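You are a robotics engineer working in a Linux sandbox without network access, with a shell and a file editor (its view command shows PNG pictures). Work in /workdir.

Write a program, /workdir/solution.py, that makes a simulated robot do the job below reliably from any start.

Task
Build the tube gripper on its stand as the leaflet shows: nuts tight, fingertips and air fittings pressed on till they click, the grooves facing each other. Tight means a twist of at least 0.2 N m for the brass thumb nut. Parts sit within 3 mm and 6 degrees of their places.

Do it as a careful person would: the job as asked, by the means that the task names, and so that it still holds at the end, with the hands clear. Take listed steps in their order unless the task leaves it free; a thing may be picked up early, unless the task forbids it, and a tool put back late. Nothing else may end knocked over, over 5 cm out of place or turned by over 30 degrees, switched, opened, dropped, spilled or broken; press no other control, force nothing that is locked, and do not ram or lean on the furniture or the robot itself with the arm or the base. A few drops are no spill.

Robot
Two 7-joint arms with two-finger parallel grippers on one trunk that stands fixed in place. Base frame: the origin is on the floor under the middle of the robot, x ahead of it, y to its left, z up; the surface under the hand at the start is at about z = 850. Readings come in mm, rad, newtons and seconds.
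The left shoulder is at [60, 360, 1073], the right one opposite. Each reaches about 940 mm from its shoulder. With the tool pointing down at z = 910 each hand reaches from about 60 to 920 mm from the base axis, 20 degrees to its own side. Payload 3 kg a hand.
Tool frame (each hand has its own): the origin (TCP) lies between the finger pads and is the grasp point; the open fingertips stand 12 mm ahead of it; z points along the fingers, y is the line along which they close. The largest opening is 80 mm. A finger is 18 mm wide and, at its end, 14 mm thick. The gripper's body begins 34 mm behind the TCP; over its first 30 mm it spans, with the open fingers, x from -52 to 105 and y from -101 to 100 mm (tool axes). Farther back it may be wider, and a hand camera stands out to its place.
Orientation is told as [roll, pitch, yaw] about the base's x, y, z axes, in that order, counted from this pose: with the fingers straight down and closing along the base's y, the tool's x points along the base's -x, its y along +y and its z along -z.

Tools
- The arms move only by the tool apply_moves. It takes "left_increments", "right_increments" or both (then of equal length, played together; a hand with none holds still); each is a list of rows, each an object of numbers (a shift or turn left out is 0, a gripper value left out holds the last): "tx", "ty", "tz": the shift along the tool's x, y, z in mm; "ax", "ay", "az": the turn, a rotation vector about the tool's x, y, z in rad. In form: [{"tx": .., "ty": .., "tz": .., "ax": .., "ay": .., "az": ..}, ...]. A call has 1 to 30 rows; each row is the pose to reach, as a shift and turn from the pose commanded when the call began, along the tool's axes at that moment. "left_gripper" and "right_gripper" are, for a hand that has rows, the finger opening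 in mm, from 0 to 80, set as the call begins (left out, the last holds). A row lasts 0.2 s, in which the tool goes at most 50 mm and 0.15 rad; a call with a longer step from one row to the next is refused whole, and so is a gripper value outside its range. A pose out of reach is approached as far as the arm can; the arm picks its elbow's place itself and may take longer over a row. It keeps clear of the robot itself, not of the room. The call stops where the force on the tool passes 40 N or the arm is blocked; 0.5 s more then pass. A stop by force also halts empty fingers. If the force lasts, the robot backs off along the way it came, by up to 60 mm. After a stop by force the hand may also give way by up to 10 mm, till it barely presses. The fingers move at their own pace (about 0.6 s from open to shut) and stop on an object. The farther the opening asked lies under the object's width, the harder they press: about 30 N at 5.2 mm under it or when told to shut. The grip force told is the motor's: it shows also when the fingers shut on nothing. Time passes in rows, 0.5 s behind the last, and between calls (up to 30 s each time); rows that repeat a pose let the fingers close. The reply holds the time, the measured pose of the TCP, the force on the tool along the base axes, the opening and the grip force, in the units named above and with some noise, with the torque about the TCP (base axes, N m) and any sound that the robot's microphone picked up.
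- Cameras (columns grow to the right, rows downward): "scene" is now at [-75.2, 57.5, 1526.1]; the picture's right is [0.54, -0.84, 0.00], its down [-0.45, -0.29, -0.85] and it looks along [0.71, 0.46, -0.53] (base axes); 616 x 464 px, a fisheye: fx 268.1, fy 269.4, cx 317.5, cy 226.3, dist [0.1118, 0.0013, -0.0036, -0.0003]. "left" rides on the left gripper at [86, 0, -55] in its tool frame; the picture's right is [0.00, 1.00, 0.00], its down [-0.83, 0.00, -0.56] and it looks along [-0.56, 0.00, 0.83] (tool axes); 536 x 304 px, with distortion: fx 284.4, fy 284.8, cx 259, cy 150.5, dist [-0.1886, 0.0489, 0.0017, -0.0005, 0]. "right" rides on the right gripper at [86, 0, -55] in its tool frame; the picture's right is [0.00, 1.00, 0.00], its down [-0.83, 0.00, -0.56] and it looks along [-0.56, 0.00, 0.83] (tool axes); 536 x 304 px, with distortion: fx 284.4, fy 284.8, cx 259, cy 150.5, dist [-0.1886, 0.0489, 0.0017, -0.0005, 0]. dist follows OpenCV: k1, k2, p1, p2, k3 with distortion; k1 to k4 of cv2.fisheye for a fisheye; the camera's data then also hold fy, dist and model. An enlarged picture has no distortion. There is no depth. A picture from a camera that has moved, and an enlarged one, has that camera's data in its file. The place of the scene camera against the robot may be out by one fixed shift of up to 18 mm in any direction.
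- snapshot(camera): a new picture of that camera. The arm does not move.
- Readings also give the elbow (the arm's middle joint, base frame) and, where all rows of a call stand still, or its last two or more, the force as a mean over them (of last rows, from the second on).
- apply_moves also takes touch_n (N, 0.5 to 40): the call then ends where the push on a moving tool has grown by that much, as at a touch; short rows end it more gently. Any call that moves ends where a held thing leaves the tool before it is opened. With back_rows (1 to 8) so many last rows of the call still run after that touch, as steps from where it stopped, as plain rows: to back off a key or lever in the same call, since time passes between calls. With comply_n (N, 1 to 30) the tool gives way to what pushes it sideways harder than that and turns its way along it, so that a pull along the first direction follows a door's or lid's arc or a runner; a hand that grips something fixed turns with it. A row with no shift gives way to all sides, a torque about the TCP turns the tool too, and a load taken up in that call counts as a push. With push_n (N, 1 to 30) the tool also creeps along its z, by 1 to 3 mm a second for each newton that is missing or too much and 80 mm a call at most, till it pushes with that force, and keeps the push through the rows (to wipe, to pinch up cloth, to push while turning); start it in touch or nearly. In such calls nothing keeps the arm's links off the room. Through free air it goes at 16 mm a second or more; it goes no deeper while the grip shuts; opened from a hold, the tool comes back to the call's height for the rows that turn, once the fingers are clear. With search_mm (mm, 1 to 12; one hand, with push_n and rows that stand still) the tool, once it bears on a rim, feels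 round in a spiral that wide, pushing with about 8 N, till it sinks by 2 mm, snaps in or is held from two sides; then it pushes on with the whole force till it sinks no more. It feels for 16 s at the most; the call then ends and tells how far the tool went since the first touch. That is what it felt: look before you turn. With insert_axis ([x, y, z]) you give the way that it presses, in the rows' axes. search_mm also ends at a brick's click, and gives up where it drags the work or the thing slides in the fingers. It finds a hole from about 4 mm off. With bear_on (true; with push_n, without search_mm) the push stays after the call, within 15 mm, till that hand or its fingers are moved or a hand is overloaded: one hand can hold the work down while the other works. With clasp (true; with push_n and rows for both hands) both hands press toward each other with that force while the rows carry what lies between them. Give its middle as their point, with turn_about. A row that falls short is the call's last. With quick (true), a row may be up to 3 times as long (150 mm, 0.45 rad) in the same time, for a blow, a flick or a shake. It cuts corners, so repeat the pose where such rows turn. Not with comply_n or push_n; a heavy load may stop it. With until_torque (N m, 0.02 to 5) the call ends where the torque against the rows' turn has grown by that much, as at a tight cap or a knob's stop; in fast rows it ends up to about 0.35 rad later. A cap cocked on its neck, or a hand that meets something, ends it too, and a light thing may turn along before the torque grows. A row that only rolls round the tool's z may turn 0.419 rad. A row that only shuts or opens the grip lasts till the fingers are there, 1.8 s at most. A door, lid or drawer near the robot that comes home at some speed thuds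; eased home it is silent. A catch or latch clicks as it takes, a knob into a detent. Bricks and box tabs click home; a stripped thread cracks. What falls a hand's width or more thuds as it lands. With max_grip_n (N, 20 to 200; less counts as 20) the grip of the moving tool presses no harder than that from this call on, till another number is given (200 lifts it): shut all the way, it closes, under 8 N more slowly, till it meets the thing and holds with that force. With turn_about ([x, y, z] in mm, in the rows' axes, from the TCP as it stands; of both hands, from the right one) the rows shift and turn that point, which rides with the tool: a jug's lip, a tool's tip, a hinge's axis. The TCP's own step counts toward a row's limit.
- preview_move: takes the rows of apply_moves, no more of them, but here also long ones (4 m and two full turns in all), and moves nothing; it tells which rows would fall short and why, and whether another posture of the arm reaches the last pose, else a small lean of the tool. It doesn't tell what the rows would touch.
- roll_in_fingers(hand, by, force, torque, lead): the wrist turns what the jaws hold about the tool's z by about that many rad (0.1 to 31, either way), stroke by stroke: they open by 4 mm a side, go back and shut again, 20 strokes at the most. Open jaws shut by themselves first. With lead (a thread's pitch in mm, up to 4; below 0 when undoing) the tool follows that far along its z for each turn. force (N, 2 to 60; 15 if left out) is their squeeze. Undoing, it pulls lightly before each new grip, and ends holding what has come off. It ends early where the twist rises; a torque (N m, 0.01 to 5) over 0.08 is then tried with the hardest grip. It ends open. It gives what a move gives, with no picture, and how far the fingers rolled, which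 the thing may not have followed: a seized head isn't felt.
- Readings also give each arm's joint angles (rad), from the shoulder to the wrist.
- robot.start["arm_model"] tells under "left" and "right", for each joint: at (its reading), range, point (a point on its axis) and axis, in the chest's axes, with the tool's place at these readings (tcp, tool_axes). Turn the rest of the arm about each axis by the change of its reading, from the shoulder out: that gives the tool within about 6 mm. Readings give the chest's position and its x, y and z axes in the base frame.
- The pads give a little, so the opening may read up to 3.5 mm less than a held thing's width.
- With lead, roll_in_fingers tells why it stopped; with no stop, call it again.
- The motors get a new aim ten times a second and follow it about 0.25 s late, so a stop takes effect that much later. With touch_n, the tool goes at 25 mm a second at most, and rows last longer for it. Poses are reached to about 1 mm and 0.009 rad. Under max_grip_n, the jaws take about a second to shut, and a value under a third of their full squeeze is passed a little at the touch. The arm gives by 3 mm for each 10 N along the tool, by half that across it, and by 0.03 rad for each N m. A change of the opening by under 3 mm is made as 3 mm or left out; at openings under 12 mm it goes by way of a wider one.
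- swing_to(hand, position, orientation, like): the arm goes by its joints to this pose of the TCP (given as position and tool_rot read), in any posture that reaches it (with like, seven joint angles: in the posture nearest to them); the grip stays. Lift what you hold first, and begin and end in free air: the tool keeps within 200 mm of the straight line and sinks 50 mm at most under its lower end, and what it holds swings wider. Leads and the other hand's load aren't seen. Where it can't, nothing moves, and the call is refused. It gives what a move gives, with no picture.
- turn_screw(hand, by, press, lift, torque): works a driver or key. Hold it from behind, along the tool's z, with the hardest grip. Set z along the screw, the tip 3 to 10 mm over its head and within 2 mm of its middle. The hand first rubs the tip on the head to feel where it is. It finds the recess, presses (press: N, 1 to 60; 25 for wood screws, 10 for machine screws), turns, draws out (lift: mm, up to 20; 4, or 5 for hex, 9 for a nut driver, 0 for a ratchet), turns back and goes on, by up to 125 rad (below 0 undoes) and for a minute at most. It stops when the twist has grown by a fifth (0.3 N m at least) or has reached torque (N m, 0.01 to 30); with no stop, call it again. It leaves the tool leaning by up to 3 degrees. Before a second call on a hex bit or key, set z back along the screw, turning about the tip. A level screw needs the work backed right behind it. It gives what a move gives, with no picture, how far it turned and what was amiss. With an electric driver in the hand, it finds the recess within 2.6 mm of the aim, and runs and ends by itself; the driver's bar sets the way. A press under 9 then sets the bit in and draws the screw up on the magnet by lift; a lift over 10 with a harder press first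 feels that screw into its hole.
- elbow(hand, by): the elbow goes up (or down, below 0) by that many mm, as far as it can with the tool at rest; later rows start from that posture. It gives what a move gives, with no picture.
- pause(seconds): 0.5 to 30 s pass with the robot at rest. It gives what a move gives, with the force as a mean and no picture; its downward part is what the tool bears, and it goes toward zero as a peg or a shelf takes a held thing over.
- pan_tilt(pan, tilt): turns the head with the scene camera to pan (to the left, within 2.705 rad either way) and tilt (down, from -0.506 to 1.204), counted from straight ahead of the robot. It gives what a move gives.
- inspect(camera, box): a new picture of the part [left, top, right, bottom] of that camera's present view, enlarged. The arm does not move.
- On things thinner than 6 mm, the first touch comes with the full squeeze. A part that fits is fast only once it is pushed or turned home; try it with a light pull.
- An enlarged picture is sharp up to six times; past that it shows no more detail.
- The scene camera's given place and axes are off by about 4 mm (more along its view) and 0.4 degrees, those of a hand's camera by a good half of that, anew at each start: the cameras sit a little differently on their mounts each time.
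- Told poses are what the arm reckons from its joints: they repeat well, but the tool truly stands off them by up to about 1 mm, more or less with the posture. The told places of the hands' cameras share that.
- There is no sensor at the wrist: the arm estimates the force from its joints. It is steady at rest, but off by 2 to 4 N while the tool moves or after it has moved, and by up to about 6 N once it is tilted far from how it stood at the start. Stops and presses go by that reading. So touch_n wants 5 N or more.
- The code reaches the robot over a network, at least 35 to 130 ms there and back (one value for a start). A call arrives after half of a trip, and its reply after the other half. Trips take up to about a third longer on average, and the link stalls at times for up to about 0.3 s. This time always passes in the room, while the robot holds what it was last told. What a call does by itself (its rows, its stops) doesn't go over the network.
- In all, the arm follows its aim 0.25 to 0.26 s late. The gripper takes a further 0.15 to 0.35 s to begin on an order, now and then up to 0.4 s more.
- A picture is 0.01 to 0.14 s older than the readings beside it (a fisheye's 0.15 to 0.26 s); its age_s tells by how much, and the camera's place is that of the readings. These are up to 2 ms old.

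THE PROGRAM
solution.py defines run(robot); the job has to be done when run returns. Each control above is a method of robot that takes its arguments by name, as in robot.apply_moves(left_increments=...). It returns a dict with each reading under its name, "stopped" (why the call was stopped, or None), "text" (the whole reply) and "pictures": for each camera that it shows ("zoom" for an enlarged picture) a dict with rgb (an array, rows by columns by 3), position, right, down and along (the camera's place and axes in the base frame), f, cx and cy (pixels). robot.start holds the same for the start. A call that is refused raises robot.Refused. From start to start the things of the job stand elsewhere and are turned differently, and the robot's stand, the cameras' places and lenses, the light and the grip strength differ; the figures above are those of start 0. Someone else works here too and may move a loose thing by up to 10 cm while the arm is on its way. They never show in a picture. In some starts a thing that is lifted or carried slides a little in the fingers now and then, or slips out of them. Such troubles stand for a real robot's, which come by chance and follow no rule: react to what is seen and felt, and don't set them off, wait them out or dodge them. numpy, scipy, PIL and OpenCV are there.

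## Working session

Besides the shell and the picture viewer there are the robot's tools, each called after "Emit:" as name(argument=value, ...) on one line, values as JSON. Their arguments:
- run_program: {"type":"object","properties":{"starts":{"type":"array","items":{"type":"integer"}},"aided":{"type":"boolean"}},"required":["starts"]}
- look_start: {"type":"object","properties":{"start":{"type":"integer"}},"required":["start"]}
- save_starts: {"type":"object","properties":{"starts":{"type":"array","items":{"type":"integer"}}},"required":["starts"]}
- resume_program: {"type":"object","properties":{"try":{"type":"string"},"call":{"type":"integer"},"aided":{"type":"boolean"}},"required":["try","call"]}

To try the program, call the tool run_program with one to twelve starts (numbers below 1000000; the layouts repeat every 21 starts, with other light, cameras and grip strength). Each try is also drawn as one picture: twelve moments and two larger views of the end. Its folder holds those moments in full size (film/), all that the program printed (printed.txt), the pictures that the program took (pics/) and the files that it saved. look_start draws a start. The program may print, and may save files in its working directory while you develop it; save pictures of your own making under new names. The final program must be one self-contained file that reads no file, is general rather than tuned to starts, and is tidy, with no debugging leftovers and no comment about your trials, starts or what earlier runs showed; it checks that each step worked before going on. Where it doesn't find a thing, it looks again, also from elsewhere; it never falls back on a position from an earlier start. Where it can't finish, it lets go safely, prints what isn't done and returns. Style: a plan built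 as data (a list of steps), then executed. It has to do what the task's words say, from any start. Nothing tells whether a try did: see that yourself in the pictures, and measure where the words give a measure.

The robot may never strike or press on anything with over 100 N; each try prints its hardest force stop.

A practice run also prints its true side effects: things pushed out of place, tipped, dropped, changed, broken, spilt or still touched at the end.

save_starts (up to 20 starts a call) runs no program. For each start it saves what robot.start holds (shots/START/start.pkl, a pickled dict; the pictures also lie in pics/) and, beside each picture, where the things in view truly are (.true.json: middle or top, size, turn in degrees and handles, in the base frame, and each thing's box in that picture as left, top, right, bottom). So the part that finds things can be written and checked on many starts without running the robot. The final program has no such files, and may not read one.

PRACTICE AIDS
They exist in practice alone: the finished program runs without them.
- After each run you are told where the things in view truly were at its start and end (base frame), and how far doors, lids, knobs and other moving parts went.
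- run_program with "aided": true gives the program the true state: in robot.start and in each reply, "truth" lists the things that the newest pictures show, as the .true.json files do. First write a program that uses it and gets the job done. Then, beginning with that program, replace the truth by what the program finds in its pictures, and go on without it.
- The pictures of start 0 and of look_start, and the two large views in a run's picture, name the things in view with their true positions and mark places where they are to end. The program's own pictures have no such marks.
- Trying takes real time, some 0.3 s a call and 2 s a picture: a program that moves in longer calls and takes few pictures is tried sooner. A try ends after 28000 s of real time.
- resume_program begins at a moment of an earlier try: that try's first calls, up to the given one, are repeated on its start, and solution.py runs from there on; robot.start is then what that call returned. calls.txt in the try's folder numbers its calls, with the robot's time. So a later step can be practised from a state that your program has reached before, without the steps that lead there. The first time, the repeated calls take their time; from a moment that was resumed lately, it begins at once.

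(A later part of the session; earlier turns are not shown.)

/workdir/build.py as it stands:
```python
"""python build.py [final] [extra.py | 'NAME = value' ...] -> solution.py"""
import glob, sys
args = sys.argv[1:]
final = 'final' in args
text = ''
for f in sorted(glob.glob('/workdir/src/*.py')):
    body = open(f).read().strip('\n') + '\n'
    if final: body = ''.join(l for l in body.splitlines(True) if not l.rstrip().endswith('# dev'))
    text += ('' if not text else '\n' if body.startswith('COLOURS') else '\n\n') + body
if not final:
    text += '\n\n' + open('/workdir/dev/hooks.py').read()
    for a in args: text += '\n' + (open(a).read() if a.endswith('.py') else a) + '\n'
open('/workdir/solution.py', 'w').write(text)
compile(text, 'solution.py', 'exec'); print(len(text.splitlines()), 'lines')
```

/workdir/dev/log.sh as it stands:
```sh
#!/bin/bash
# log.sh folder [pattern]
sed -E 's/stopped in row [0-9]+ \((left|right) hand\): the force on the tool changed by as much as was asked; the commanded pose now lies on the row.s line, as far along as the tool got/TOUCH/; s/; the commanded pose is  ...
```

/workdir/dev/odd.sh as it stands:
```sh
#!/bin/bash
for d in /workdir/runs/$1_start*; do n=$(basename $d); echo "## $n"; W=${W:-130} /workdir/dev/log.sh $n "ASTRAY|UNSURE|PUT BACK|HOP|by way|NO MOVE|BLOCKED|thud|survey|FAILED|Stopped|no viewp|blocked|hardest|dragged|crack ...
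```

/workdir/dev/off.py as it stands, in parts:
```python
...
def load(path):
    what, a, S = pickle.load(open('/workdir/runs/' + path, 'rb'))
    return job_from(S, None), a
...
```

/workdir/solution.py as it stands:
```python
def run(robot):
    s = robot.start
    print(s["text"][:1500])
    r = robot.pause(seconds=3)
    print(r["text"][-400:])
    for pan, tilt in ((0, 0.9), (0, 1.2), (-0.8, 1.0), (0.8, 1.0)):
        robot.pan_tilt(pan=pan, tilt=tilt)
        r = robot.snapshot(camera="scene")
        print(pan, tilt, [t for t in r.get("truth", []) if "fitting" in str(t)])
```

Emit:
resume_program(try="043_start130", call=758, aided=true)

```text
start 130: the program ran to its end; ended at 1221 s after 9 calls; force stops 0; side effects: none; picture: runs/044_start130/film.png
truly, at the start (base frame, mm): service stand middle [604.0, 52.0, 873.0], turned -91.0 degrees; gripper body middle [648.0, 242.0, 891.0], turned 69.0 degrees; gripper finger middle [528.0, 440.0, 877.0], turned 4.0 degrees; jaw sensor middle [517.0, 87.0, 879.0], turned -5.0 degrees; gripper finger middle [476.0, -67.0, 885.0], turned -78.0 degrees; jaw sensor middle [488.0, -163.0, 879.0], turned -118.0 degrees; grooved fingertip middle [638.0, -228.0, 869.0], turned 60.0 degrees; brass thumb nut middle [686.0, -215.0, 866.0], turned 178.0 degrees; air fitting middle [499.0, 43.0, 865.0], turned 72.0 degrees; grooved fingertip middle [642.0, -109.0, 869.0], turned 82.0 degrees; brass thumb nut middle [769.0, -215.0, 858.0], turned -44.0 degrees; gripper kit board middle [596.0, 52.0, 860.0], turned -91.0 degrees
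truly, at the end (base frame, mm): service stand middle [604.0, 52.0, 873.0], turned -91.0 degrees; gripper body middle [601.0, 52.0, 908.0], turned -91.0 degrees; gripper finger middle [616.0, 13.0, 949.0], turned -91.0 degrees; jaw sensor middle [370.0, 49.0, 872.0], turned -1.0 degrees; gripper finger middle [617.0, 90.0, 949.0], turned 90.0 degrees; jaw sensor middle [488.0, -163.0, 879.0], turned -118.0 degrees; grooved fingertip middle [617.0, 39.0, 975.0], turned -91.0 degrees; brass thumb nut middle [616.0, -6.0, 939.0], turned 176.0 degrees; air fitting middle [499.0, 43.0, 865.0], turned 73.0 degrees; grooved fingertip middle [617.0, 65.0, 975.0], turned 90.0 degrees; brass thumb nut middle [617.0, 110.0, 939.0], turned -49.0 degrees; gripper kit board middle [596.0, 52.0, 860.0], turned -91.0 degrees; blank tube middle [521.0, 526.0, 905.0], turned -90.0 degrees; sample tube middle [521.0, 578.0, 905.0], turned -90.0 degrees; glass test tube middle [547.0, 577.0, 905.0], turned -90.0 degrees; cream tube rack middle [535.0, 590.0, 881.0], turned -90.0 degrees
time: 1210.8
left_position: [420.3, 469.9, 1200.1]
left_tool_rot: [0.0, 0.003, 0.0]
left_wrist_force: [-0.2, 0.0, 2.0]
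left_torque: [0.13, 0.13, 0.13]
left_finger_gap: 20.0
left_grasp_force: 0.0
left_joint angles: [-0.19, -0.578, -0.082, 2.295, -0.045, 1.426, -0.251]
left_elbow: [-42.9, 347.2, 1383.1]
right_position: [394.4, -37.7, 909.8]
right_tool_rot: [-0.003, -0.365, 2.336]
right_wrist_force: [2.6, 1.2, -1.0]
right_torque: [-0.11, 0.18, -0.02]
right_finger_gap: 0.0
right_grasp_force: 28.0
right_joint angles: [0.248, 0.059, 0.435, 2.473, 0.532, 0.716, -2.075]
right_elbow: [142.1, -302.8, 1383.9]
right joints allow a turn about the tool's z of: [4.014, -1.571]
chest position: [-0.1, 0.1, 1072.9]
chest axes: [[1.0, 0.0, -0.0001], [0.0, 1.0, 0.0], [0.0001, 0.0, 1.0]]
head pan, tilt: [0.148, 0.66]
stopped in row 3 (right hand): the held thing left the tool; the commanded pose is now the measured one
ht_wrist_force: [2.5, 1.0, -0.9]
right_mean force: [2.51, 1.14, -0.9]
right_torque: [-0.09, 0.17, -0.03]
right_finger_gap: 0.0
right_grasp_force: 27.7
right_joint angles: [0.248, 0.059, 0.435, 2.473, 0.532, 0.716, -2.077]
right_elbow: [142.1, -302.8, 1383.9]
chest position: [-0.1, 0.1, 1072.9]
chest axes: [[1.0, 0.0, 0.0], [0.0, 1.0, 0.0], [0.0, 0.0, 1.0]]
head pan, tilt: [0.148, 0.66]
heard: thud
0 0.9 [{'name': 'air fitting', 'centre': [499.0, 43.0, 865.0], 'size': [14.0, 14.0, 28.0], 'yaw': 73.0, 'tilt': 91, 'foot_top_z': [857.0, 873.0]}]
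0 1.2 [{'name': 'air fitting', 'centre': [499.0, 43.0, 865.0], 'size': [14.0, 14.0, 28.0], 'yaw': 73.0, 'tilt': 91, 'foot_top_z': [857.0, 873.0]}]
-0.8 1.0 [{'name': 'air fitting', 'centre': [499.0, 43.0, 865.0], 'size': [14.0, 14.0, 28.0], 'yaw': 73.0, 'tilt': 91, 'foot_top_z': [857.0, 873.0]}]
0.8 1.0 [{'name': 'air fitting', 'centre': [499.0, 43.0, 865.0], 'size': [14.0, 14.0, 28.0], 'yaw': 73.0, 'tilt': 91, 'foot_top_z': [857.0, 873.0]}]
```

```bash
cd /workdir; cp dev/final_043.py solution.py; ls runs/044_start130/pics; python - <<'EOF'
import cv2, glob, numpy as np
f=sorted(glob.glob('/workdir/runs/044_start130/pics/*scene.png'))[-8:]
print(f)
ims=[cv2.imread(x) for x in f][-4:]
ims=[cv2.resize(i,None,fx=1.3,fy=1.3,interpolation=cv2.INTER_CUBIC) for i in ims]
cv2.imwrite('/tmp/m.png',np.vstack([np.hstack(ims[:2]),np.hstack(ims[2:])]))
EOF
for d in runs/03[3-8]_* runs/04[012]_*; do W=200 dev/log.sh $(basename $d) "ASTRAY|examine|=====|thud" | awk -v d=$(basename $d) '/=====/{step=$0; sub(/.*===== /,"",step)} /ASTRAY/{s=$0; sub(/.*\[/,"",s); sub(/\].*/,"",s); gsub(/,/," ",s); split(s,p," "); if(p[3]>885){on=1; ax=p[1]; ay=p[2]; az=p[3]; n=$1}} /thud/{th=" THUD"} /examine/ && on && !/UNSURE/{s=$0; sub(/.* at \[/,"",s); sub(/\].*/,"",s); split(s,q," "); printf "%s %s %-22s from (%.0f,%.0f,%.0f) moved (%.0f,%.0f) %.0f%s\n", d, n, step, ax,ay,az,q[1]-ax,q[2]-ay,sqrt((q[1]-ax)^2+(q[2]-ay)^2), th; on=0; th=""}'; done | sort -k4,5 | grep -E "fitting|sensor|nut"
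```

```text
815_scene.json
815_scene.png
817_scene.json
817_scene.png
819_scene.json
819_scene.png
821_scene.json
821_scene.png
['/workdir/runs/044_start130/pics/815_scene.png', '/workdir/runs/044_start130/pics/817_scene.png', '/workdir/runs/044_start130/pics/819_scene.png', '/workdir/runs/044_start130/pics/821_scene.png']
037_start77 888 left air fitting       from (528,-68,928) moved (-12,1) 12
037_start81 1115 left air fitting       from (470,55,931) moved (-19,2) 19
037_start81 965 right air fitting      from (429,10,911) moved (18,-15) 23
038_start92 753 right air fitting      from (467,-53,926) moved (23,-23) 32
040_start103 984 right air fitting      from (532,228,927) moved (-0,20) 21
041_start108 971 left air fitting       from (537,-127,910) moved (13,-17) 22
036_start73 991 left jaw sensor        from (549,181,953) moved (-13,-32) 34
037_start81 1197 right jaw sensor       from (560,82,934) moved (6,2) 6
037_start81 1262 left jaw sensor        from (618,72,972) moved (-4,-34) 35
038_start87 921 right jaw sensor       from (512,42,933) moved (6,1) 6
040_start103 1222 left jaw sensor        from (586,16,968) moved (30,27) 40
042_start127 1053 left jaw sensor        from (590,16,964) moved (-8,-34) 35
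041_start109 156 jaw sensor into the open from (464,52,927) moved (32,22) 38
036_start65 448 left thumb nut         from (510,15,925) moved (-81,-63) 103
038_start96 382 right thumb nut        from (737,-202,911) moved (1,-1) 2
040_start103 285 right thumb nut        from (741,-51,913) moved (21,42) 47
040_start103 569 left thumb nut         from (407,4,913) moved (-21,-32) 38
040_start98 324 right thumb nut        from (711,259,956) moved (6,18) 19
042_start122 234 right thumb nut        from (753,253,948) moved (-25,-163) 165
042_start124 435 left thumb nut         from (690,130,990) moved (2,-23) 23
042_start126 278 right thumb nut        from (794,195,949) moved (4,-320) 320
042_start128 495 left thumb nut         from (535,122,914) moved (-30,-15) 34
```

View /tmp/m.png

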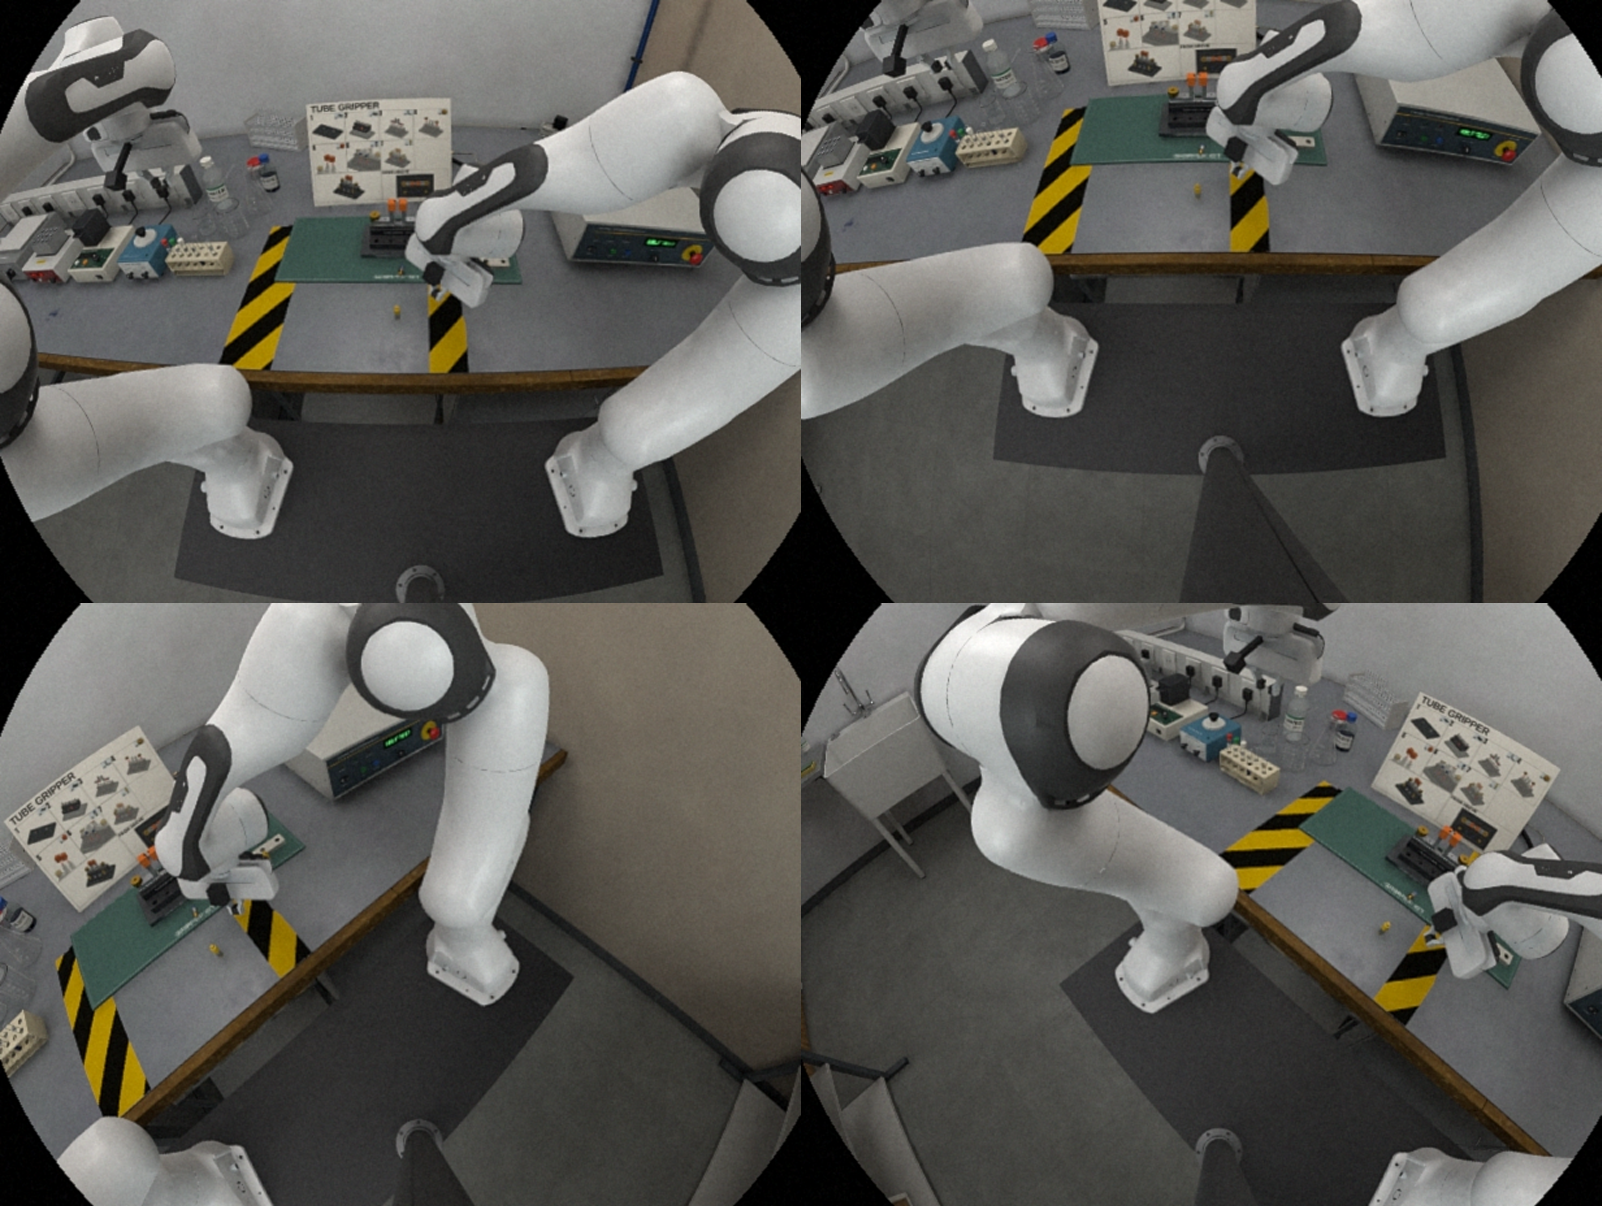

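```bash
cd /workdir; W=185 dev/log.sh 042_start119 | awk '$1>=700 && $1<=860' | head -30; echo; for d in runs/04[012]_*; do W=220 dev/log.sh $(basename $d) "move .* rest|=====" | awk '/=====/{step=$0; sub(/.*===== /,"",step); sub(/right |left /,"",step); gsub(/ /,"_",step)} / rest /{s=$0; sub(/.* to \[/,"",s); sub(/\].*/,"",s); u=$0; sub(/.* up \[/,"",u); sub(/\].*/,"",u); print step, s, u}'; done > /tmp/rests.txt; python - <<'EOF'
import numpy as np, collections
R=collections.defaultdict(list)
for l in open('/tmp/rests.txt'):
    w=l.split(); R[w[0]].append([float(x) for x in w[1:4]])
for k,v in R.items():
    v=np.array(v); print(k,len(v),'x',np.percentile(v[:,0],(0,10,50,90,100)),'y',np.percentile(v[:,1],(0,10,50,90,100)))
EOF
python - <<'EOF'
import sys; sys.path.insert(0,'/workdir/dev')
import json, numpy as np
c=json.load(open('/workdir/runs/043_start130/pics/824_zoom.json'))
for u,v in ((265/400*536,0),(399/400*536,150/227*304)):
    r=(u-c['cx'])/c['f']*np.array(c['right'])+(v-c['cy'])/c['f']*np.array(c['down'])+c['along']; p=np.array(c['position']); print(p+r*(851-p[2])/r[2])
EOF
```

```text
 712 1157s examine left fingertip 0.91 score 92 at [762.9 3.6 861.1] up [0. 1. -0.] low 851.1
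 712 1157s NO MOVE
 726 1175s likely fingertip [(0.58, [758.0, 8.0])]
 805 1257s survey [612.78 158.39 858.98] 0.59 112308
 805 1257s likely fingertip [(0.63, [763.0, 2.0]), (0.63, [763.0, 2.0])]
 810 1272s swung right [-0.19 -0.58 -0.08 2.3 -0.04 1.42 -0.26]
 821 1287s examine left fingertip 0.90 score 90 at [763. 3.3 860.9] up [0. 1. -0.] low 850.9
 821 1287s move right rest width 19.2 tcp in part [0. 9.7 10.1] pick [35. 152.] put [15. 180.] to [397. 40. 868.] up [0. 0.94 -0.34] cpu 211 mem 210
 826 1305s swung left [-0.19 -0.58 -0.08 2.29 -0.05 1.43 -0.25]
 830 1316s pregrasp fingertip 0.99 score 67 at [763. 2.2 861.1] up [0. 1. -0.] low 851.1 d [-0.03 -1.18 0.1 ] [-0. -0.2 -0.3] deg
 835 1322s descent None [-0.17 0.08 -1.1 ] gap 18.5 19.2
 840 1331s in hand fingertip 0.88 score 56 at [406.8 39.9 879.2] up [0. 0.94 -0.34] low 866.1 d [-0.47 0.08 -0.18] [-0.1 -0.2 -0.2] deg
 857 1360s examine left fingertip 0.92 score 79 at [404.6 41.2 861.2] up [0.01 1. -0.01] low 851.1
 857 1360s move right rest width 19.2 tcp in part [0. 5.6 14.1] pick [-20. -180.] put [50. 135.] to [405. 53. 854.] up [0. 0.34 0.94] cpu 218 mem 210

thumb_nut 27 x [398.  404.2 448.  531.2 577. ] y [-110.  -16.    0.   64.   80.]
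fingertip 35 x [372.  397.8 441.  548.  567. ] y [-83. -80.   0.  46.  88.]
finger 9 x [388.  388.8 451.  519.8 523. ] y [-116.   -81.6  -36.    88.2  113. ]
air_fitting 43 x [350.  382.2 434.  551.6 617. ] y [-80. -78. -10.  40. 130.]
jaw_sensor 1 x [388. 388. 388. 388. 388.] y [-15. -15. -15. -15. -15.]
thumb_nut_into_the_open 4 x [422.  422.  479.  543.7 547. ] y [-70. -55. -10.   0.   0.]
jaw_sensor_into_the_open 9 x [383.  387.  410.  449.8 453. ] y [-30.  -6.   0.  18.  90.]
body_on_the_stand 2 x [430. 430. 430. 430. 430.] y [130. 130. 130. 130. 130.]
fingertip_into_the_open 2 x [442.  443.1 447.5 451.9 453. ] y [0. 0. 0. 0. 0.]
[221.34389719 -94.74920688 851.        ]
[192.21838846 262.2199504  851.        ]
```

```bash
cd /workdir; python build.py
```

```text
1990 lines
```

Emit:
run_program(starts=[41,62,140,141,142,143,144,145,147,148])

```text
start 41: the program ran to its end; ended at 1617 s after 981 calls; force stops 0; side effects: none; picture: runs/045_start41/film.png
truly, at the start (base frame, mm): service stand middle [668.0, 110.0, 873.0], turned -90.0 degrees; gripper body middle [712.0, 301.0, 891.0], turned 75.0 degrees; gripper finger middle [529.0, 376.0, 884.0], turned 35.0 degrees; jaw sensor middle [603.0, -224.0, 857.0], turned -1.0 degrees; gripper finger middle [561.0, 72.0, 885.0], turned 52.0 degrees; jaw sensor middle [663.0, -225.0, 857.0], turned 178.0 degrees; grooved fingertip middle [705.0, -97.0, 869.0], turned -149.0 degrees; brass thumb nut middle [811.0, 206.0, 858.0], turned -79.0 degrees; air fitting middle [514.0, -35.0, 857.0], turned 118.0 degrees; grooved fingertip middle [760.0, -154.0, 869.0], turned -45.0 degrees; brass thumb nut middle [767.0, 58.0, 866.0], turned -35.0 degrees; air fitting middle [556.0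, -27.0, 865.0], turned -18.0 degrees; gripper kit board middle [660.0, 110.0, 860.0], turned -90.0 degrees
truly, at the end (base frame, mm): service stand middle [668.0, 110.0, 873.0], turned -90.0 degrees; gripper body middle [664.0, 109.0, 908.0], turned -90.0 degrees; gripper finger middle [680.0, 148.0, 949.0], turned 91.0 degrees; jaw sensor middle [639.0, 163.0, 900.0], turned 68.0 degrees; gripper finger middle [681.0, 71.0, 949.0], turned -90.0 degrees; jaw sensor middle [638.0, 55.0, 900.0], turned -16.0 degrees; grooved fingertip middle [680.0, 123.0, 975.0], turned 90.0 degrees; brass thumb nut middle [680.0, 51.0, 939.0], turned -170.0 degrees; air fitting middle [638.0, 91.0, 898.0], turned 132.0 degrees; grooved fingertip middle [680.0, 96.0, 975.0], turned -89.0 degrees; brass thumb nut middle [680.0, 168.0, 939.0], turned 57.0 degrees; air fitting middle [638.0, 127.0, 898.0], turned -169.0 degrees; sample tube middle [571.0, 628.0, 905.0], turned -90.0 degrees; cream tube rack middle [585.0, 640.0, 881.0], turned -90.0 degrees
The gripper is built.

start 62: the program ran to its end; ended at 2267 s after 1356 calls; force stops 0; side effects: none; picture: runs/045_start62/film.png
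truly, at the start (base frame, mm): service stand middle [668.0, 110.0, 873.0], turned -90.0 degrees; gripper body middle [713.0, 301.0, 891.0], turned 75.0 degrees; gripper finger middle [529.0, 376.0, 884.0], turned 35.0 degrees; jaw sensor middle [603.0, -224.0, 857.0], turned -1.0 degrees; gripper finger middle [561.0, 72.0, 885.0], turned 52.0 degrees; jaw sensor middle [663.0, -225.0, 857.0], turned 178.0 degrees; grooved fingertip middle [705.0, -97.0, 869.0], turned -149.0 degrees; brass thumb nut middle [811.0, 206.0, 858.0], turned -80.0 degrees; air fitting middle [514.0, -35.0, 857.0], turned 118.0 degrees; grooved fingertip middle [760.0, -154.0, 869.0], turned -45.0 degrees; brass thumb nut middle [767.0, 58.0, 866.0], turned -35.0 degrees; air fitting middle [556.0, -27.0, 865.0], turned -18.0 degrees; gripper kit board middle [660.0, 110.0, 860.0], turned -90.0 degrees
truly, at the end (base frame, mm): service stand middle [668.0, 110.0, 873.0], turned -90.0 degrees; gripper body middle [664.0, 110.0, 908.0], turned -91.0 degrees; gripper finger middle [680.0, 149.0, 949.0], turned 90.0 degrees; jaw sensor middle [638.0, 56.0, 900.0], turned 131.0 degrees; gripper finger middle [680.0, 71.0, 949.0], turned -90.0 degrees; jaw sensor middle [639.0, 165.0, 900.0], turned -75.0 degrees; grooved fingertip middle [680.0, 97.0, 975.0], turned -91.0 degrees; brass thumb nut middle [680.0, 52.0, 939.0], turned -141.0 degrees; air fitting middle [638.0, 92.0, 898.0], turned -162.0 degrees; grooved fingertip middle [680.0, 123.0, 975.0], turned 90.0 degrees; brass thumb nut middle [681.0, 168.0, 939.0], turned 72.0 degrees; air fitting middle [638.0, 128.0, 898.0], turned 138.0 degrees; blank tube middle [571.0, 576.0, 905.0], turned -90.0 degrees; sample tube middle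 [571.0, 628.0, 905.0], turned -90.0 degrees; glass test tube middle [597.0, 627.0, 905.0], turned -90.0 degrees; cream tube rack middle [585.0, 640.0, 881.0], turned -90.0 degrees
The gripper is built.

start 140: the program ran to its end; ended at 1945 s after 1137 calls; force stops 0; side effects: none; picture: runs/045_start140/film.png
truly, at the start (base frame, mm): service stand middle [624.0, 158.0, 873.0], turned -89.0 degrees; gripper body middle [731.0, 416.0, 891.0], turned -88.0 degrees; gripper finger middle [472.0, 336.0, 877.0], turned -96.0 degrees; jaw sensor middle [527.0, 175.0, 879.0], turned 156.0 degrees; gripper finger middle [557.0, 409.0, 885.0], turned -55.0 degrees; jaw sensor middle [527.0, -54.0, 879.0], turned -128.0 degrees; grooved fingertip middle [763.0, 2.0, 860.0], turned 62.0 degrees; brass thumb nut middle [710.0, 260.0, 866.0], turned -98.0 degrees; air fitting middle [521.0, 30.0, 865.0], turned 57.0 degrees; grooved fingertip middle [728.0, -52.0, 869.0], turned -176.0 degrees; brass thumb nut middle [696.0, -126.0, 866.0], turned 9.0 degrees; air fitting middle [596.0, -140.0, 865.0], turned 130.0 degrees; gripper kit board middle [616.0, 158.0, 860.0], turned -89.0 degrees; gripper leaflet middle [901.0, 234.0, 983.0], turned -93.0 degrees; lab beaker middle [680.0, 640.0, 897.0], turned -70.0 degrees; conical flask middle [790.0, 600.0, 922.0], turned -90.0 degrees
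truly, at the end (base frame, mm): service stand middle [624.0, 158.0, 873.0], turned -89.0 degrees; gripper body middle [620.0, 159.0, 908.0], turned -89.0 degrees; gripper finger middle [636.0, 198.0, 949.0], turned 92.0 degrees; jaw sensor middle [594.0, 212.0, 900.0], turned 171.0 degrees; gripper finger middle [637.0, 120.0, 949.0], turned -91.0 degrees; grooved fingertip middle [637.0, 172.0, 975.0], turned 90.0 degrees; brass thumb nut middle [636.0, 217.0, 939.0], turned -158.0 degrees; air fitting middle [594.0, 176.0, 898.0], turned -119.0 degrees; grooved fingertip middle [637.0, 145.0, 975.0], turned -89.0 degrees; brass thumb nut middle [637.0, 101.0, 939.0], turned 4.0 degrees; air fitting middle [595.0, 140.0, 898.0], turned -154.0 degrees; sample tube middle [521.0, 678.0, 905.0], turned -90.0 degrees; cream tube rack middle [535.0, 690.0, 881.0], turned -90.0 degrees; lab beaker middle [680.0, 640.0, 897.0], turned -70.0 degrees
The gripper is built.

start 141: the program ran to its end; ended at 1792 s after 1036 calls; force stops 0; side effects: none; picture: runs/045_start141/film.png
truly, at the start (base frame, mm): service stand middle [618.0, 160.0, 873.0], turned -90.0 degrees; gripper body middle [684.0, 463.0, 891.0], turned 51.0 degrees; gripper finger middle [424.0, 378.0, 859.0], turned 144.0 degrees; jaw sensor middle [537.0, -130.0, 879.0], turned -8.0 degrees; gripper finger middle [453.0, 246.0, 877.0], turned -147.0 degrees; jaw sensor middle [464.0, 32.0, 871.0], turned -7.0 degrees; grooved fingertip middle [720.0, 34.0, 869.0], turned -47.0 degrees; brass thumb nut middle [756.0, 202.0, 858.0], turned -4.0 degrees; air fitting middle [523.0, 54.0, 865.0], turned -7.0 degrees; grooved fingertip middle [761.0, -74.0, 861.0],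 turned -150.0 degrees; brass thumb nut middle [661.0, -39.0, 866.0], turned -149.0 degrees; air fitting middle [526.0, 150.0, 865.0], turned -61.0 degrees; gripper kit board middle [610.0, 160.0, 860.0], turned -90.0 degrees; gripper leaflet middle [900.0, 249.0, 983.0], turned -95.0 degrees
truly, at the end (base frame, mm): service stand middle [618.0, 160.0, 873.0], turned -90.0 degrees; gripper body middle [614.0, 160.0, 908.0], turned -90.0 degrees; gripper finger middle [630.0, 199.0, 949.0], turned 91.0 degrees; jaw sensor middle [588.0, 214.0, 900.0], turned 117.0 degrees; gripper finger middle [630.0, 121.0, 949.0], turned -90.0 degrees; grooved fingertip middle [631.0, 173.0, 975.0], turned 91.0 degrees; brass thumb nut middle [630.0, 218.0, 939.0], turned -50.0 degrees; air fitting middle [588.0, 178.0, 898.0], turned 139.0 degrees; grooved fingertip middle [630.0, 147.0, 975.0], turned -90.0 degrees; brass thumb nut middle [630.0, 102.0, 939.0], turned -179.0 degrees; air fitting middle [588.0, 142.0, 898.0], turned -156.0 degrees; sample tube middle [521.0, 678.0, 905.0], turned -90.0 degrees; cream tube rack middle [535.0, 690.0, 881.0], turned -90.0 degrees; lab beaker middle [680.0, 640.0, 897.0], turned -70.0 degrees
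The gripper is built.

start 142: the program ran to its end; ended at 1533 s after 902 calls; force stops 0; side effects: none; picture: runs/045_start142/film.png
truly, at the start (base frame, mm): service stand middle [677.0, 97.0, 873.0], turned -89.0 degrees; gripper body middle [712.0, 421.0, 890.0], turned -177.0 degrees; gripper finger middle [586.0, 392.0, 885.0], turned -8.0 degrees; jaw sensor middle [568.0, 178.0, 879.0], turned 38.0 degrees; gripper finger middle [549.0, 322.0, 885.0], turned -162.0 degrees; grooved fingertip middle [754.0, -106.0, 869.0], turned 96.0 degrees; brass thumb nut middle [668.0, -60.0, 866.0], turned -72.0 degrees; air fitting middle [571.0, 64.0, 865.0], turned 46.0 degrees; grooved fingertip middle [787.0, 136.0, 869.0], turned 30.0 degrees; brass thumb nut middle [813.0, -101.0, 858.0], turned 48.0 degrees; air fitting middle [550.0, 13.0, 865.0], turned 18.0 degrees; gripper kit board middle [669.0, 96.0, 860.0], turned -89.0 degrees; blank tube middle [571.0, 576.0, 905.0], turned -90.0 degrees; gripper leaflet middle [939.0, 154.0, 983.0], turned -92.0 degrees; lab beaker middle [730.0, 590.0, 897.0], turned -70.0 degrees; sample tube middle [571.0, 628.0, 905.0], turned -90.0 degrees
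truly, at the end (base frame, mm): service stand middle [678.0, 97.0, 873.0], turned -89.0 degrees; gripper body middle [674.0, 96.0, 908.0], turned -88.0 degrees; gripper finger middle [691.0, 58.0, 949.0], turned -88.0 degrees; jaw sensor middle [649.0, 42.0, 900.0], turned 22.0 degrees; gripper finger middle [689.0, 135.0, 949.0], turned 93.0 degrees; jaw sensor middle [646.0, 149.0, 900.0], turned -47.0 degrees; grooved fingertip middle [690.0, 83.0, 975.0], turned -88.0 degrees; brass thumb nut middle [692.0, 39.0, 939.0], turned -101.0 degrees; air fitting middle [647.0, 113.0, 898.0], turned -169.0 degrees; grooved fingertip middle [690.0, 110.0, 975.0], turned 92.0 degrees; brass thumb nut middle [688.0, 154.0, 939.0], turned 105.0 degrees; air fitting middle [648.0, 77.0, 898.0], turned -154.0 degrees; blank tube middle [571.0, 576.0, 905.0], turned -90.0 degrees; cream tube rack middle [585.0, 640.0, 881.0], turned -90.0 degrees
The gripper is built.

start 143: the program ran to its end; ended at 1673 s after 991 calls; force stops 0; side effects: none; picture: runs/045_start143/film.png
truly, at the start (base frame, mm): service stand middle [741.0, 213.0, 873.0], turned -92.0 degrees; gripper body middle [786.0, 461.0, 891.0], turned 44.0 degrees; gripper finger middle [630.0, 305.0, 885.0], turned 93.0 degrees; jaw sensor middle [742.0, -93.0, 879.0], turned -29.0 degrees; gripper finger middle [585.0, 524.0, 859.0], turned 65.0 degrees; jaw sensor middle [570.0, 86.0, 871.0], turned 26.0 degrees; grooved fingertip middle [728.0, 4.0, 869.0], turned -103.0 degrees; brass thumb nut middle [865.0, -3.0, 863.0], turned -95.0 degrees; air fitting middle [616.0, 21.0, 865.0], turned -164.0 degrees; grooved fingertip middle [762.0, 40.0, 869.0], turned 144.0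 degrees; brass thumb nut middle [729.0, 89.0, 866.0], turned -108.0 degrees; air fitting middle [486.0, -124.0, 857.0], turned 33.0 degrees; gripper kit board middle [733.0, 214.0, 860.0], turned -92.0 degrees
truly, at the end (base frame, mm): service stand middle [742.0, 213.0, 873.0], turned -92.0 degrees; gripper body middle [738.0, 213.0, 908.0], turned -92.0 degrees; gripper finger middle [755.0, 251.0, 949.0], turned 90.0 degrees; jaw sensor middle [710.0, 159.0, 900.0], turned -2.0 degrees; gripper finger middle [752.0, 174.0, 949.0], turned -92.0 degrees; jaw sensor middle [713.0, 268.0, 900.0], turned 48.0 degrees; grooved fingertip middle [755.0, 226.0, 975.0], turned 88.0 degrees; brass thumb nut middle [755.0, 270.0, 939.0], turned 19.0 degrees; air fitting middle [711.0, 196.0, 898.0], turned -177.0 degrees; grooved fingertip middle [753.0, 199.0, 975.0], turned -91.0 degrees; brass thumb nut middle [752.0, 155.0, 939.0], turned -121.0 degrees; air fitting middle [712.0, 232.0, 898.0], turned 3.0 degrees; sample tube middle [621.0, 728.0, 905.0], turned -90.0 degrees
truly, parts that move: left glassware cupboard door turns from 0 (shut) to 108 (open) degrees: 0 at the start, 0 to 0 on the way, 0 at the end
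The gripper is built.

start 144: the program ran to its end; ended at 1835 s after 1071 calls; force stops 0; side effects: none; picture: runs/045_start144/film.png
truly, at the start (base frame, mm): service stand middle [652.0, 188.0, 873.0], turned -90.0 degrees; gripper body middle [707.0, 436.0, 891.0], turned -123.0 degrees; gripper finger middle [557.0, 463.0, 885.0], turned -5.0 degrees; jaw sensor middle [610.0, -88.0, 879.0], turned -114.0 degrees; gripper finger middle [541.0, 155.0, 885.0], turned 127.0 degrees; jaw sensor middle [565.0, 85.0, 879.0], turned 155.0 degrees; grooved fingertip middle [643.0, -6.0, 869.0], turned -92.0 degrees; brass thumb nut middle [742.0, 177.0, 866.0], turned -174.0 degrees; air fitting middle [508.0, 5.0, 857.0], turned 161.0 degrees; grooved fingertip middle [800.0, 216.0, 861.0], turned 69.0 degrees; brass thumb nut middle [777.0, -2.0, 861.0], turned -53.0 degrees; air fitting middle [553.0, 288.0, 865.0], turned 8.0 degrees; gripper kit board middle [644.0, 188.0, 860.0], turned -90.0 degrees; blank tube middle [571.0, 626.0, 905.0], turned -90.0 degrees
truly, at the end (base frame, mm): service stand middle [652.0, 187.0, 873.0], turned -90.0 degrees; gripper body middle [648.0, 187.0, 908.0], turned -90.0 degrees; gripper finger middle [664.0, 148.0, 949.0], turned -89.0 degrees; jaw sensor middle [622.0, 241.0, 900.0], turned -69.0 degrees; gripper finger middle [664.0, 226.0, 949.0], turned 91.0 degrees; jaw sensor middle [622.0, 133.0, 900.0], turned -174.0 degrees; grooved fingertip middle [664.0, 174.0, 975.0], turned -90.0 degrees; brass thumb nut middle [664.0, 245.0, 939.0], turned -67.0 degrees; air fitting middle [622.0, 205.0, 898.0], turned -77.0 degrees; grooved fingertip middle [664.0, 200.0, 975.0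], turned 90.0 degrees; brass thumb nut middle [664.0, 129.0, 939.0], turned 159.0 degrees; air fitting middle [622.0, 169.0, 898.0], turned -178.0 degrees; blank tube middle [571.0, 626.0, 905.0], turned -90.0 degrees; sample tube middle [571.0, 678.0, 905.0], turned -90.0 degrees; cream tube rack middle [585.0, 690.0, 881.0], turned -90.0 degrees
The gripper is built.

start 145: the program ran to its end; ended at 1868 s after 1080 calls; force stops 0; side effects: none; picture: runs/045_start145/film.png
truly, at the start (base frame, mm): service stand middle [618.0, 160.0, 873.0], turned -90.0 degrees; gripper body middle [609.0, 357.0, 891.0], turned 65.0 degrees; gripper finger middle [638.0, 532.0, 877.0], turned 21.0 degrees; jaw sensor middle [577.0, -198.0, 871.0], turned 51.0 degrees; gripper finger middle [508.0, 86.0, 885.0], turned -103.0 degrees; jaw sensor middle [584.0, -18.0, 879.0], turned 78.0 degrees; grooved fingertip middle [766.0, 167.0, 861.0], turned 105.0 degrees; brass thumb nut middle [760.0, -9.0, 858.0], turned -34.0 degrees; air fitting middle [512.0, -100.0, 865.0], turned 27.0 degrees; grooved fingertip middle [690.0, -100.0, 869.0], turned 25.0 degrees; brass thumb nut middle [777.0, -101.0, 858.0], turned 25.0 degrees; air fitting middle [534.0, 220.0, 865.0], turned -57.0 degrees; gripper kit board middle [610.0, 160.0, 860.0], turned -90.0 degrees; gripper leaflet middle [903.0, 239.0, 983.0], turned -90.0 degrees; blank tube middle [521.0, 626.0, 905.0], turned -90.0 degrees; lab beaker middle [680.0, 640.0, 897.0], turned -70.0 degrees
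truly, at the end (base frame, mm): service stand middle [618.0, 160.0, 873.0], turned -90.0 degrees; gripper body middle [614.0, 160.0, 908.0], turned -90.0 degrees; gripper finger middle [630.0, 200.0, 949.0], turned 91.0 degrees; jaw sensor middle [588.0, 215.0, 900.0], turned 157.0 degrees; gripper finger middle [630.0, 122.0, 949.0], turned -90.0 degrees; jaw sensor middle [588.0, 107.0, 900.0], turned 130.0 degrees; grooved fingertip middle [631.0, 174.0, 975.0], turned 89.0 degrees; brass thumb nut middle [630.0, 102.0, 939.0], turned -42.0 degrees; air fitting middle [588.0, 142.0, 898.0], turned -175.0 degrees; grooved fingertip middle [631.0, 147.0, 975.0], turned -90.0 degrees; brass thumb nut middle [630.0, 218.0, 939.0], turned 16.0 degrees; air fitting middle [588.0, 178.0, 898.0], turned -95.0 degrees; sample tube middle [521.0, 678.0, 905.0], turned -90.0 degrees; cream tube rack middle [535.0, 690.0, 881.0], turned -90.0 degrees; lab beaker middle [680.0, 640.0, 897.0], turned -70.0 degrees
The gripper is built.

start 147: the program ran to its end; ended at 1926 s after 1129 calls; force stops 0; side effects: none; picture: runs/045_start147/film.png
truly, at the start (base frame, mm): service stand middle [782.0, 154.0, 873.0], turned -89.0 degrees; gripper body middle [840.0, 390.0, 891.0], turned -22.0 degrees; gripper finger middle [609.0, 423.0, 877.0], turned 99.0 degrees; jaw sensor middle [739.0, -145.0, 879.0], turned -31.0 degrees; gripper finger middle [660.0, 144.0, 885.0], turned 121.0 degrees; jaw sensor middle [619.0, -85.0, 871.0], turned -56.0 degrees; grooved fingertip middle [785.0, -53.0, 869.0], turned -79.0 degrees; brass thumb nut middle [798.0, -124.0, 866.0], turned 55.0 degrees; air fitting middle [683.0, 88.0, 865.0], turned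 68.0 degrees; grooved fingertip middle [761.0, 18.0, 869.0], turned -174.0 degrees; brass thumb nut middle [879.0, 154.0, 866.0], turned 101.0 degrees; air fitting middle [850.0, -146.0, 865.0], turned -94.0 degrees; gripper kit board middle [774.0, 154.0, 860.0], turned -89.0 degrees
truly, at the end (base frame, mm): service stand middle [782.0, 154.0, 873.0], turned -89.0 degrees; gripper body middle [777.0, 154.0, 908.0], turned -89.0 degrees; gripper finger middle [794.0, 115.0, 949.0], turned -89.0 degrees; jaw sensor middle [751.0, 207.0, 900.0], turned -15.0 degrees; gripper finger middle [793.0, 192.0, 949.0], turned 92.0 degrees; jaw sensor middle [752.0, 99.0, 900.0], turned -12.0 degrees; grooved fingertip middle [794.0, 140.0, 975.0], turned -89.0 degrees; brass thumb nut middle [793.0, 212.0, 939.0], turned 51.0 degrees; air fitting middle [751.0, 171.0, 898.0], turned -175.0 degrees; grooved fingertip middle [793.0, 167.0, 975.0], turned 91.0 degrees; brass thumb nut middle [794.0, 96.0, 939.0], turned 7.0 degrees; air fitting middle [752.0, 135.0, 898.0], turned 152.0 degrees; blank tube middle [671.0, 626.0, 905.0], turned -90.0 degrees; sample tube middle [671.0, 678.0, 905.0], turned -90.0 degrees
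The gripper is built.

start 148: the program ran to its end; ended at 2231 s after 1330 calls; force stops 0; side effects: none; picture: runs/045_start148/film.png
truly, at the start (base frame, mm): service stand middle [664.0, 109.0, 873.0], turned -91.0 degrees; gripper body middle [738.0, 354.0, 891.0], turned -148.0 degrees; gripper finger middle [588.0, 243.0, 885.0], turned 40.0 degrees; jaw sensor middle [551.0, -133.0, 879.0], turned -109.0 degrees; gripper finger middle [493.0, 350.0, 859.0], turned 111.0 degrees; jaw sensor middle [538.0, 69.0, 879.0], turned -136.0 degrees; grooved fingertip middle [757.0, 89.0, 869.0], turned 102.0 degrees; brass thumb nut middle [640.0, -73.0, 866.0], turned -81.0 degrees; air fitting middle [595.0, -250.0, 857.0], turned 160.0 degrees; grooved fingertip middle [774.0, -1.0, 869.0], turned 106.0 degrees; brass thumb nut middle [836.0, -67.0, 858.0], turned 110.0 degrees; air fitting middle [566.0, -186.0, 865.0], turned 48.0 degrees; blank tube middle [571.0, 576.0, 905.0], turned -90.0 degrees; gripper kit board middle [656.0, 109.0, 860.0], turned -91.0 degrees; sample tube middle [571.0, 628.0, 905.0], turned -90.0 degrees; glass test tube middle [597.0, 627.0, 905.0], turned -90.0 degrees
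truly, at the end (base frame, mm): service stand middle [664.0, 109.0, 873.0], turned -91.0 degrees; gripper body middle [661.0, 108.0, 908.0], turned -91.0 degrees; gripper finger middle [677.0, 147.0, 949.0], turned 89.0 degrees; jaw sensor middle [634.0, 54.0, 900.0], turned -24.0 degrees; gripper finger middle [676.0, 69.0, 949.0], turned -90.0 degrees; jaw sensor middle [635.0, 162.0, 900.0], turned -172.0 degrees; grooved fingertip middle [677.0, 122.0, 975.0], turned 89.0 degrees; brass thumb nut middle [676.0, 50.0, 939.0], turned -109.0 degrees; air fitting middle [635.0, 127.0, 898.0], turned 149.0 degrees; grooved fingertip middle [676.0, 95.0, 975.0], turned -91.0 degrees; brass thumb nut middle [677.0, 166.0, 939.0], turned 109.0 degrees; air fitting middle [634.0, 91.0, 898.0], turned 174.0 degrees; blank tube middle [571.0, 576.0, 905.0], turned -90.0 degrees; sample tube middle [571.0, 628.0, 905.0], turned -90.0 degrees; glass test tube middle [597.0, 627.0, 905.0], turned -90.0 degrees; cream tube rack middle [585.0, 640.0, 881.0], turned -90.0 degrees
The gripper is built.
```

```bash
cd /workdir; cp dev/final_043.py solution.py; for d in runs/045_*; do echo $d snaps $(grep -c 'SOUND.*snap' $d/log.txt) proofs $(grep 'proof' $d/log.txt | grep -vc None); done; N=22 W=125 dev/odd.sh 045; cat > dev/ends.py <<'EOF'
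import sys, cv2, glob, numpy as np
T=[]
for r in sys.argv[1:]:
    sc=cv2.imread(sorted(glob.glob('/workdir/runs/%s/film/*'%r))[-1]); h,w=sc.shape[:2]
    t=cv2.resize(sc[int(h*.40):int(h*.66), int(w*.38):int(w*.62)],(616,416),interpolation=cv2.INTER_CUBIC); cv2.putText(t,r,(4,16),0,.6,(0,255,255),1); T.append(t)
while len(T)%2: T.append(np.zeros_like(T[0]))
cv2.imwrite('/tmp/m.png',np.vstack([np.hstack(T[i:i+2]) for i in range(0,len(T),2)]))
EOF
python dev/ends.py 045_start140 045_start141
```

```text
runs/045_start140 snaps 4 proofs 2
runs/045_start141 snaps 4 proofs 2
runs/045_start142 snaps 4 proofs 2
runs/045_start143 snaps 4 proofs 2
runs/045_start144 snaps 4 proofs 2
runs/045_start145 snaps 4 proofs 2
runs/045_start147 snaps 4 proofs 2
runs/045_start148 snaps 4 proofs 2
runs/045_start41 snaps 4 proofs 2
runs/045_start62 snaps 4 proofs 2
## 045_start140
 119 165s examine left finger 0.49 score 26 at [842.9 338.7 875.2] up [0.04 -0.41 -0.91] low 848.2 UNSURE
 170 266s examine left thumb nut 0.31 score -12 col 0.03 at [731.4 47.8 863.6] up [0.9 0.07 -0.43] low 848.8 UNSURE
 264 415s NO MOVE
 268 433s dragged [-58.4 -24.19 0. ] None
 359 649s seat finger 0.54 score 50 at [635.4 196.8 948.9] up [0.01 -0. 1. ] low 921.8 d [0. 0.15 0.55] [0.3 -0.1 0.2] deg UN
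 359 649s ASTRAY (array([635.39, 196.55, 949.04]),)
 749 1236s NO MOVE
 756 1258s dragged [11.04 -26.65 0. ] None
 768 1280s HOP None [0.28 0.17 0.76] [0. -0. 0.] [-0.06 0.91 0.61 1.42 -0.27 0.62 -0.62] [0.31 0.8 0.13 1.41 0.33 0.62 -0.95]
 768 1280s by way of home
 967 1643s examine right air fitting 0.49 score 10 col 0.62 at [524.9 -53.6 885.4] up [-0.1 -0.01 -0.99] low 870.8 UNSURE
## 045_start141
 280 511s ASTRAY (array([631.6 , 199.29, 949.24]),)
 949 1645s ASTRAY (array([492.81, 52.5 , 928.57]),)
 959 1656s examine left jaw sensor 0.27 score -17 col 0.02 at [483.2 75.5 858.4] up [0.98 0.02 -0.19] low 848.8 UNSURE
## 045_start142
## 045_start143
 148 246s pregrasp finger 0.13 score -78 at [583.8 523.3 858.7] up [-0. -1. -0.] low 850.0 d [-0.39 -0.1 -1. ] [0.1 0. -1. ] 
 148 246s ASTRAY (array([584.22, 523.45, 859.7 ]),)
 158 258s examine left finger 0.49 score 30 at [559.4 527. 859.7] up [0. -1. -0.03] low 850.5 UNSURE
 184 326s by way of home
## 045_start144
 463 781s examine right thumb nut 0.35 score -7 col 0.02 at [618. -115.6 867.5] up [-0.99 -0. -0.12] low 854.1 UNSURE
 758 1258s examine right air fitting 0.36 score -4 col 0.02 at [615.7 -86.3 872. ] up [0.1 -0.05 0.99] low 857.8 UNSURE
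 780 1301s examine left air fitting 0.47 score 8 col 0.02 at [567. 83.2 877.4] up [-0.06 -0.04 1. ] low 863.3 UNSURE
 883 1490s examine left air fitting 0.46 score 6 col 0.02 at [566.8 85.9 877.4] up [-0.06 0.06 1. ] low 863.2 UNSURE
 900 1518s NO MOVE
 907 1537s dragged [-27.66 0. 0. ] None
## 045_start145
 208 352s ASTRAY (array([512.63, 104.36, 929.07]),)
 236 411s ASTRAY (array([514.17, 112.21, 930.03]),)
 289 528s ASTRAY (array([640.14, 349.44, 943.53]),)
 299 542s examine left finger 0.17 score -69 at [645.5 372.4 892.7] up [0.68 -0.5 -0.54] low 859.1 UNSURE
 326 610s ASTRAY (array([633.82, 398.14, 926.1 ]),)
 911 1557s NO MOVE
 918 1578s dragged [-25.55 -10.58 0. ] None
## 045_start147
 159 242s examine left thumb nut 0.44 score 5 col 0.53 at [916.4 58.1 866.9] up [0.53 0.04 0.85] low 856.4 UNSURE
1044 1765s examine left jaw sensor 0.28 score -16 col 0.02 at [730.8 452.9 861.2] up [1. -0. 0.] low 854.3 UNSURE
## 045_start148
 141 204s examine left thumb nut 0.33 score -9 col 0.02 at [771.3 -4.1 861.2] up [0.72 0.05 0.69] low 849.4 UNSURE
 237 369s ASTRAY (array([447.66, -0.35, 928.9 ]),)
 251 393s examine right jaw sensor 0.50 score 13 col 0.89 at [466.4 11.5 856.1] up [0.99 -0. -0.12] low 847.5 UNSURE
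 295 470s work 0.12 score -75 at [661. 106.2 873.5] up [0. -0. 1.] low 859.7 d [-1.75 -1.08 -0. ] [-0. 0. -0.4] deg UNSURE
 295 470s PUT BACK True
 334 535s work 0.17 score -63 at [662.4 112.7 873.9] up [0. 0. 1.] low 860.2 d [0.44 1.91 0.42] [-0. -0. 0.2] deg UNSURE
 334 535s PUT BACK True
 373 598s work 0.18 score -60 at [662.8 112.3 873.5] up [0. -0. 1.] low 859.7 d [0.66 1.47 -0.06] [-0. 0. -0.2] deg UNSURE
 373 598s PUT BACK True
 747 1259s ASTRAY (array([481.13, -53.38, 911.29]),)
 757 1271s examine right thumb nut 0.37 score -4 col 0.02 at [475.8 -44.1 866.7] up [0.99 -0.01 -0.15] low 853.0 UNSURE
## 045_start41
 113 158s examine left finger 0.48 score 22 at [889.1 273.2 886.4] up [-0.63 -0.54 0.56] low 849.4 UNSURE
 723 1170s NO MOVE
 730 1188s dragged [-25.55 10.58 0. ] None
## 045_start62
 213 360s examine right finger 0.53 score 45 at [683.4 -223.3 857.9] up [-0.06 0.95 -0.3 ] low 846.2 UNSURE
 222 398s examine right finger 0.45 score 17 at [622.9 -220.8 865.2] up [-0.01 0.94 0.35] low 847.7 UNSURE
 233 438s examine right finger 0.51 score 31 at [1030.1 -196.4 852.5] up [-0.06 1. 0.03] low 841.5 UNSURE
 243 450s NO MOVE
 273 526s examine right finger 0.25 score -35 at [715.7 -118.5 892.5] up [0.42 -0.09 -0.9 ] low 857.6 UNSURE
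 284 568s examine right finger 0.38 score -5 at [760.6 -356.3 871. ] up [0. -0.74 -0.68] low 849.8 UNSURE
 366 665s survey [658.53 110.44 859. ] -0.04 106855
 956 1615s examine right air fitting 0.49 score 9 col 0.02 at [662.4 -209.6 856.7] up [0.98 -0.15 0.12] low 849.4 UNSURE
 965 1632s examine right air fitting 0.54 score 16 col 0.40 at [662.6 -233.9 856.8] up [1. 0. 0.07] low 849.6 UNSURE
 979 1663s examine left air fitting 0.40 score 0 col 0.01 at [865. 88.2 862.8] up [-0.29 -0.12 0.95] low 848.7 UNSURE
1063 1758s survey [658.07 109.44 859. ] 0.06 114115
1094 1821s ASTRAY (array([533.22, 11.07, 909.98]),)
1108 1845s examine left air fitting 0.28 score -13 col 0.01 at [555.3 15.2 863.9] up [0.7 0.03 0.72] low 851.8 UNSURE
1276 2136s ASTRAY (array([615.2, -185. , 910.9]),)
1286 2148s examine right jaw sensor 0.36 score -5 col 0.02 at [615.1 -189. 865.7] up [0.99 -0.15 0.03] low 858.9 UNSURE
```

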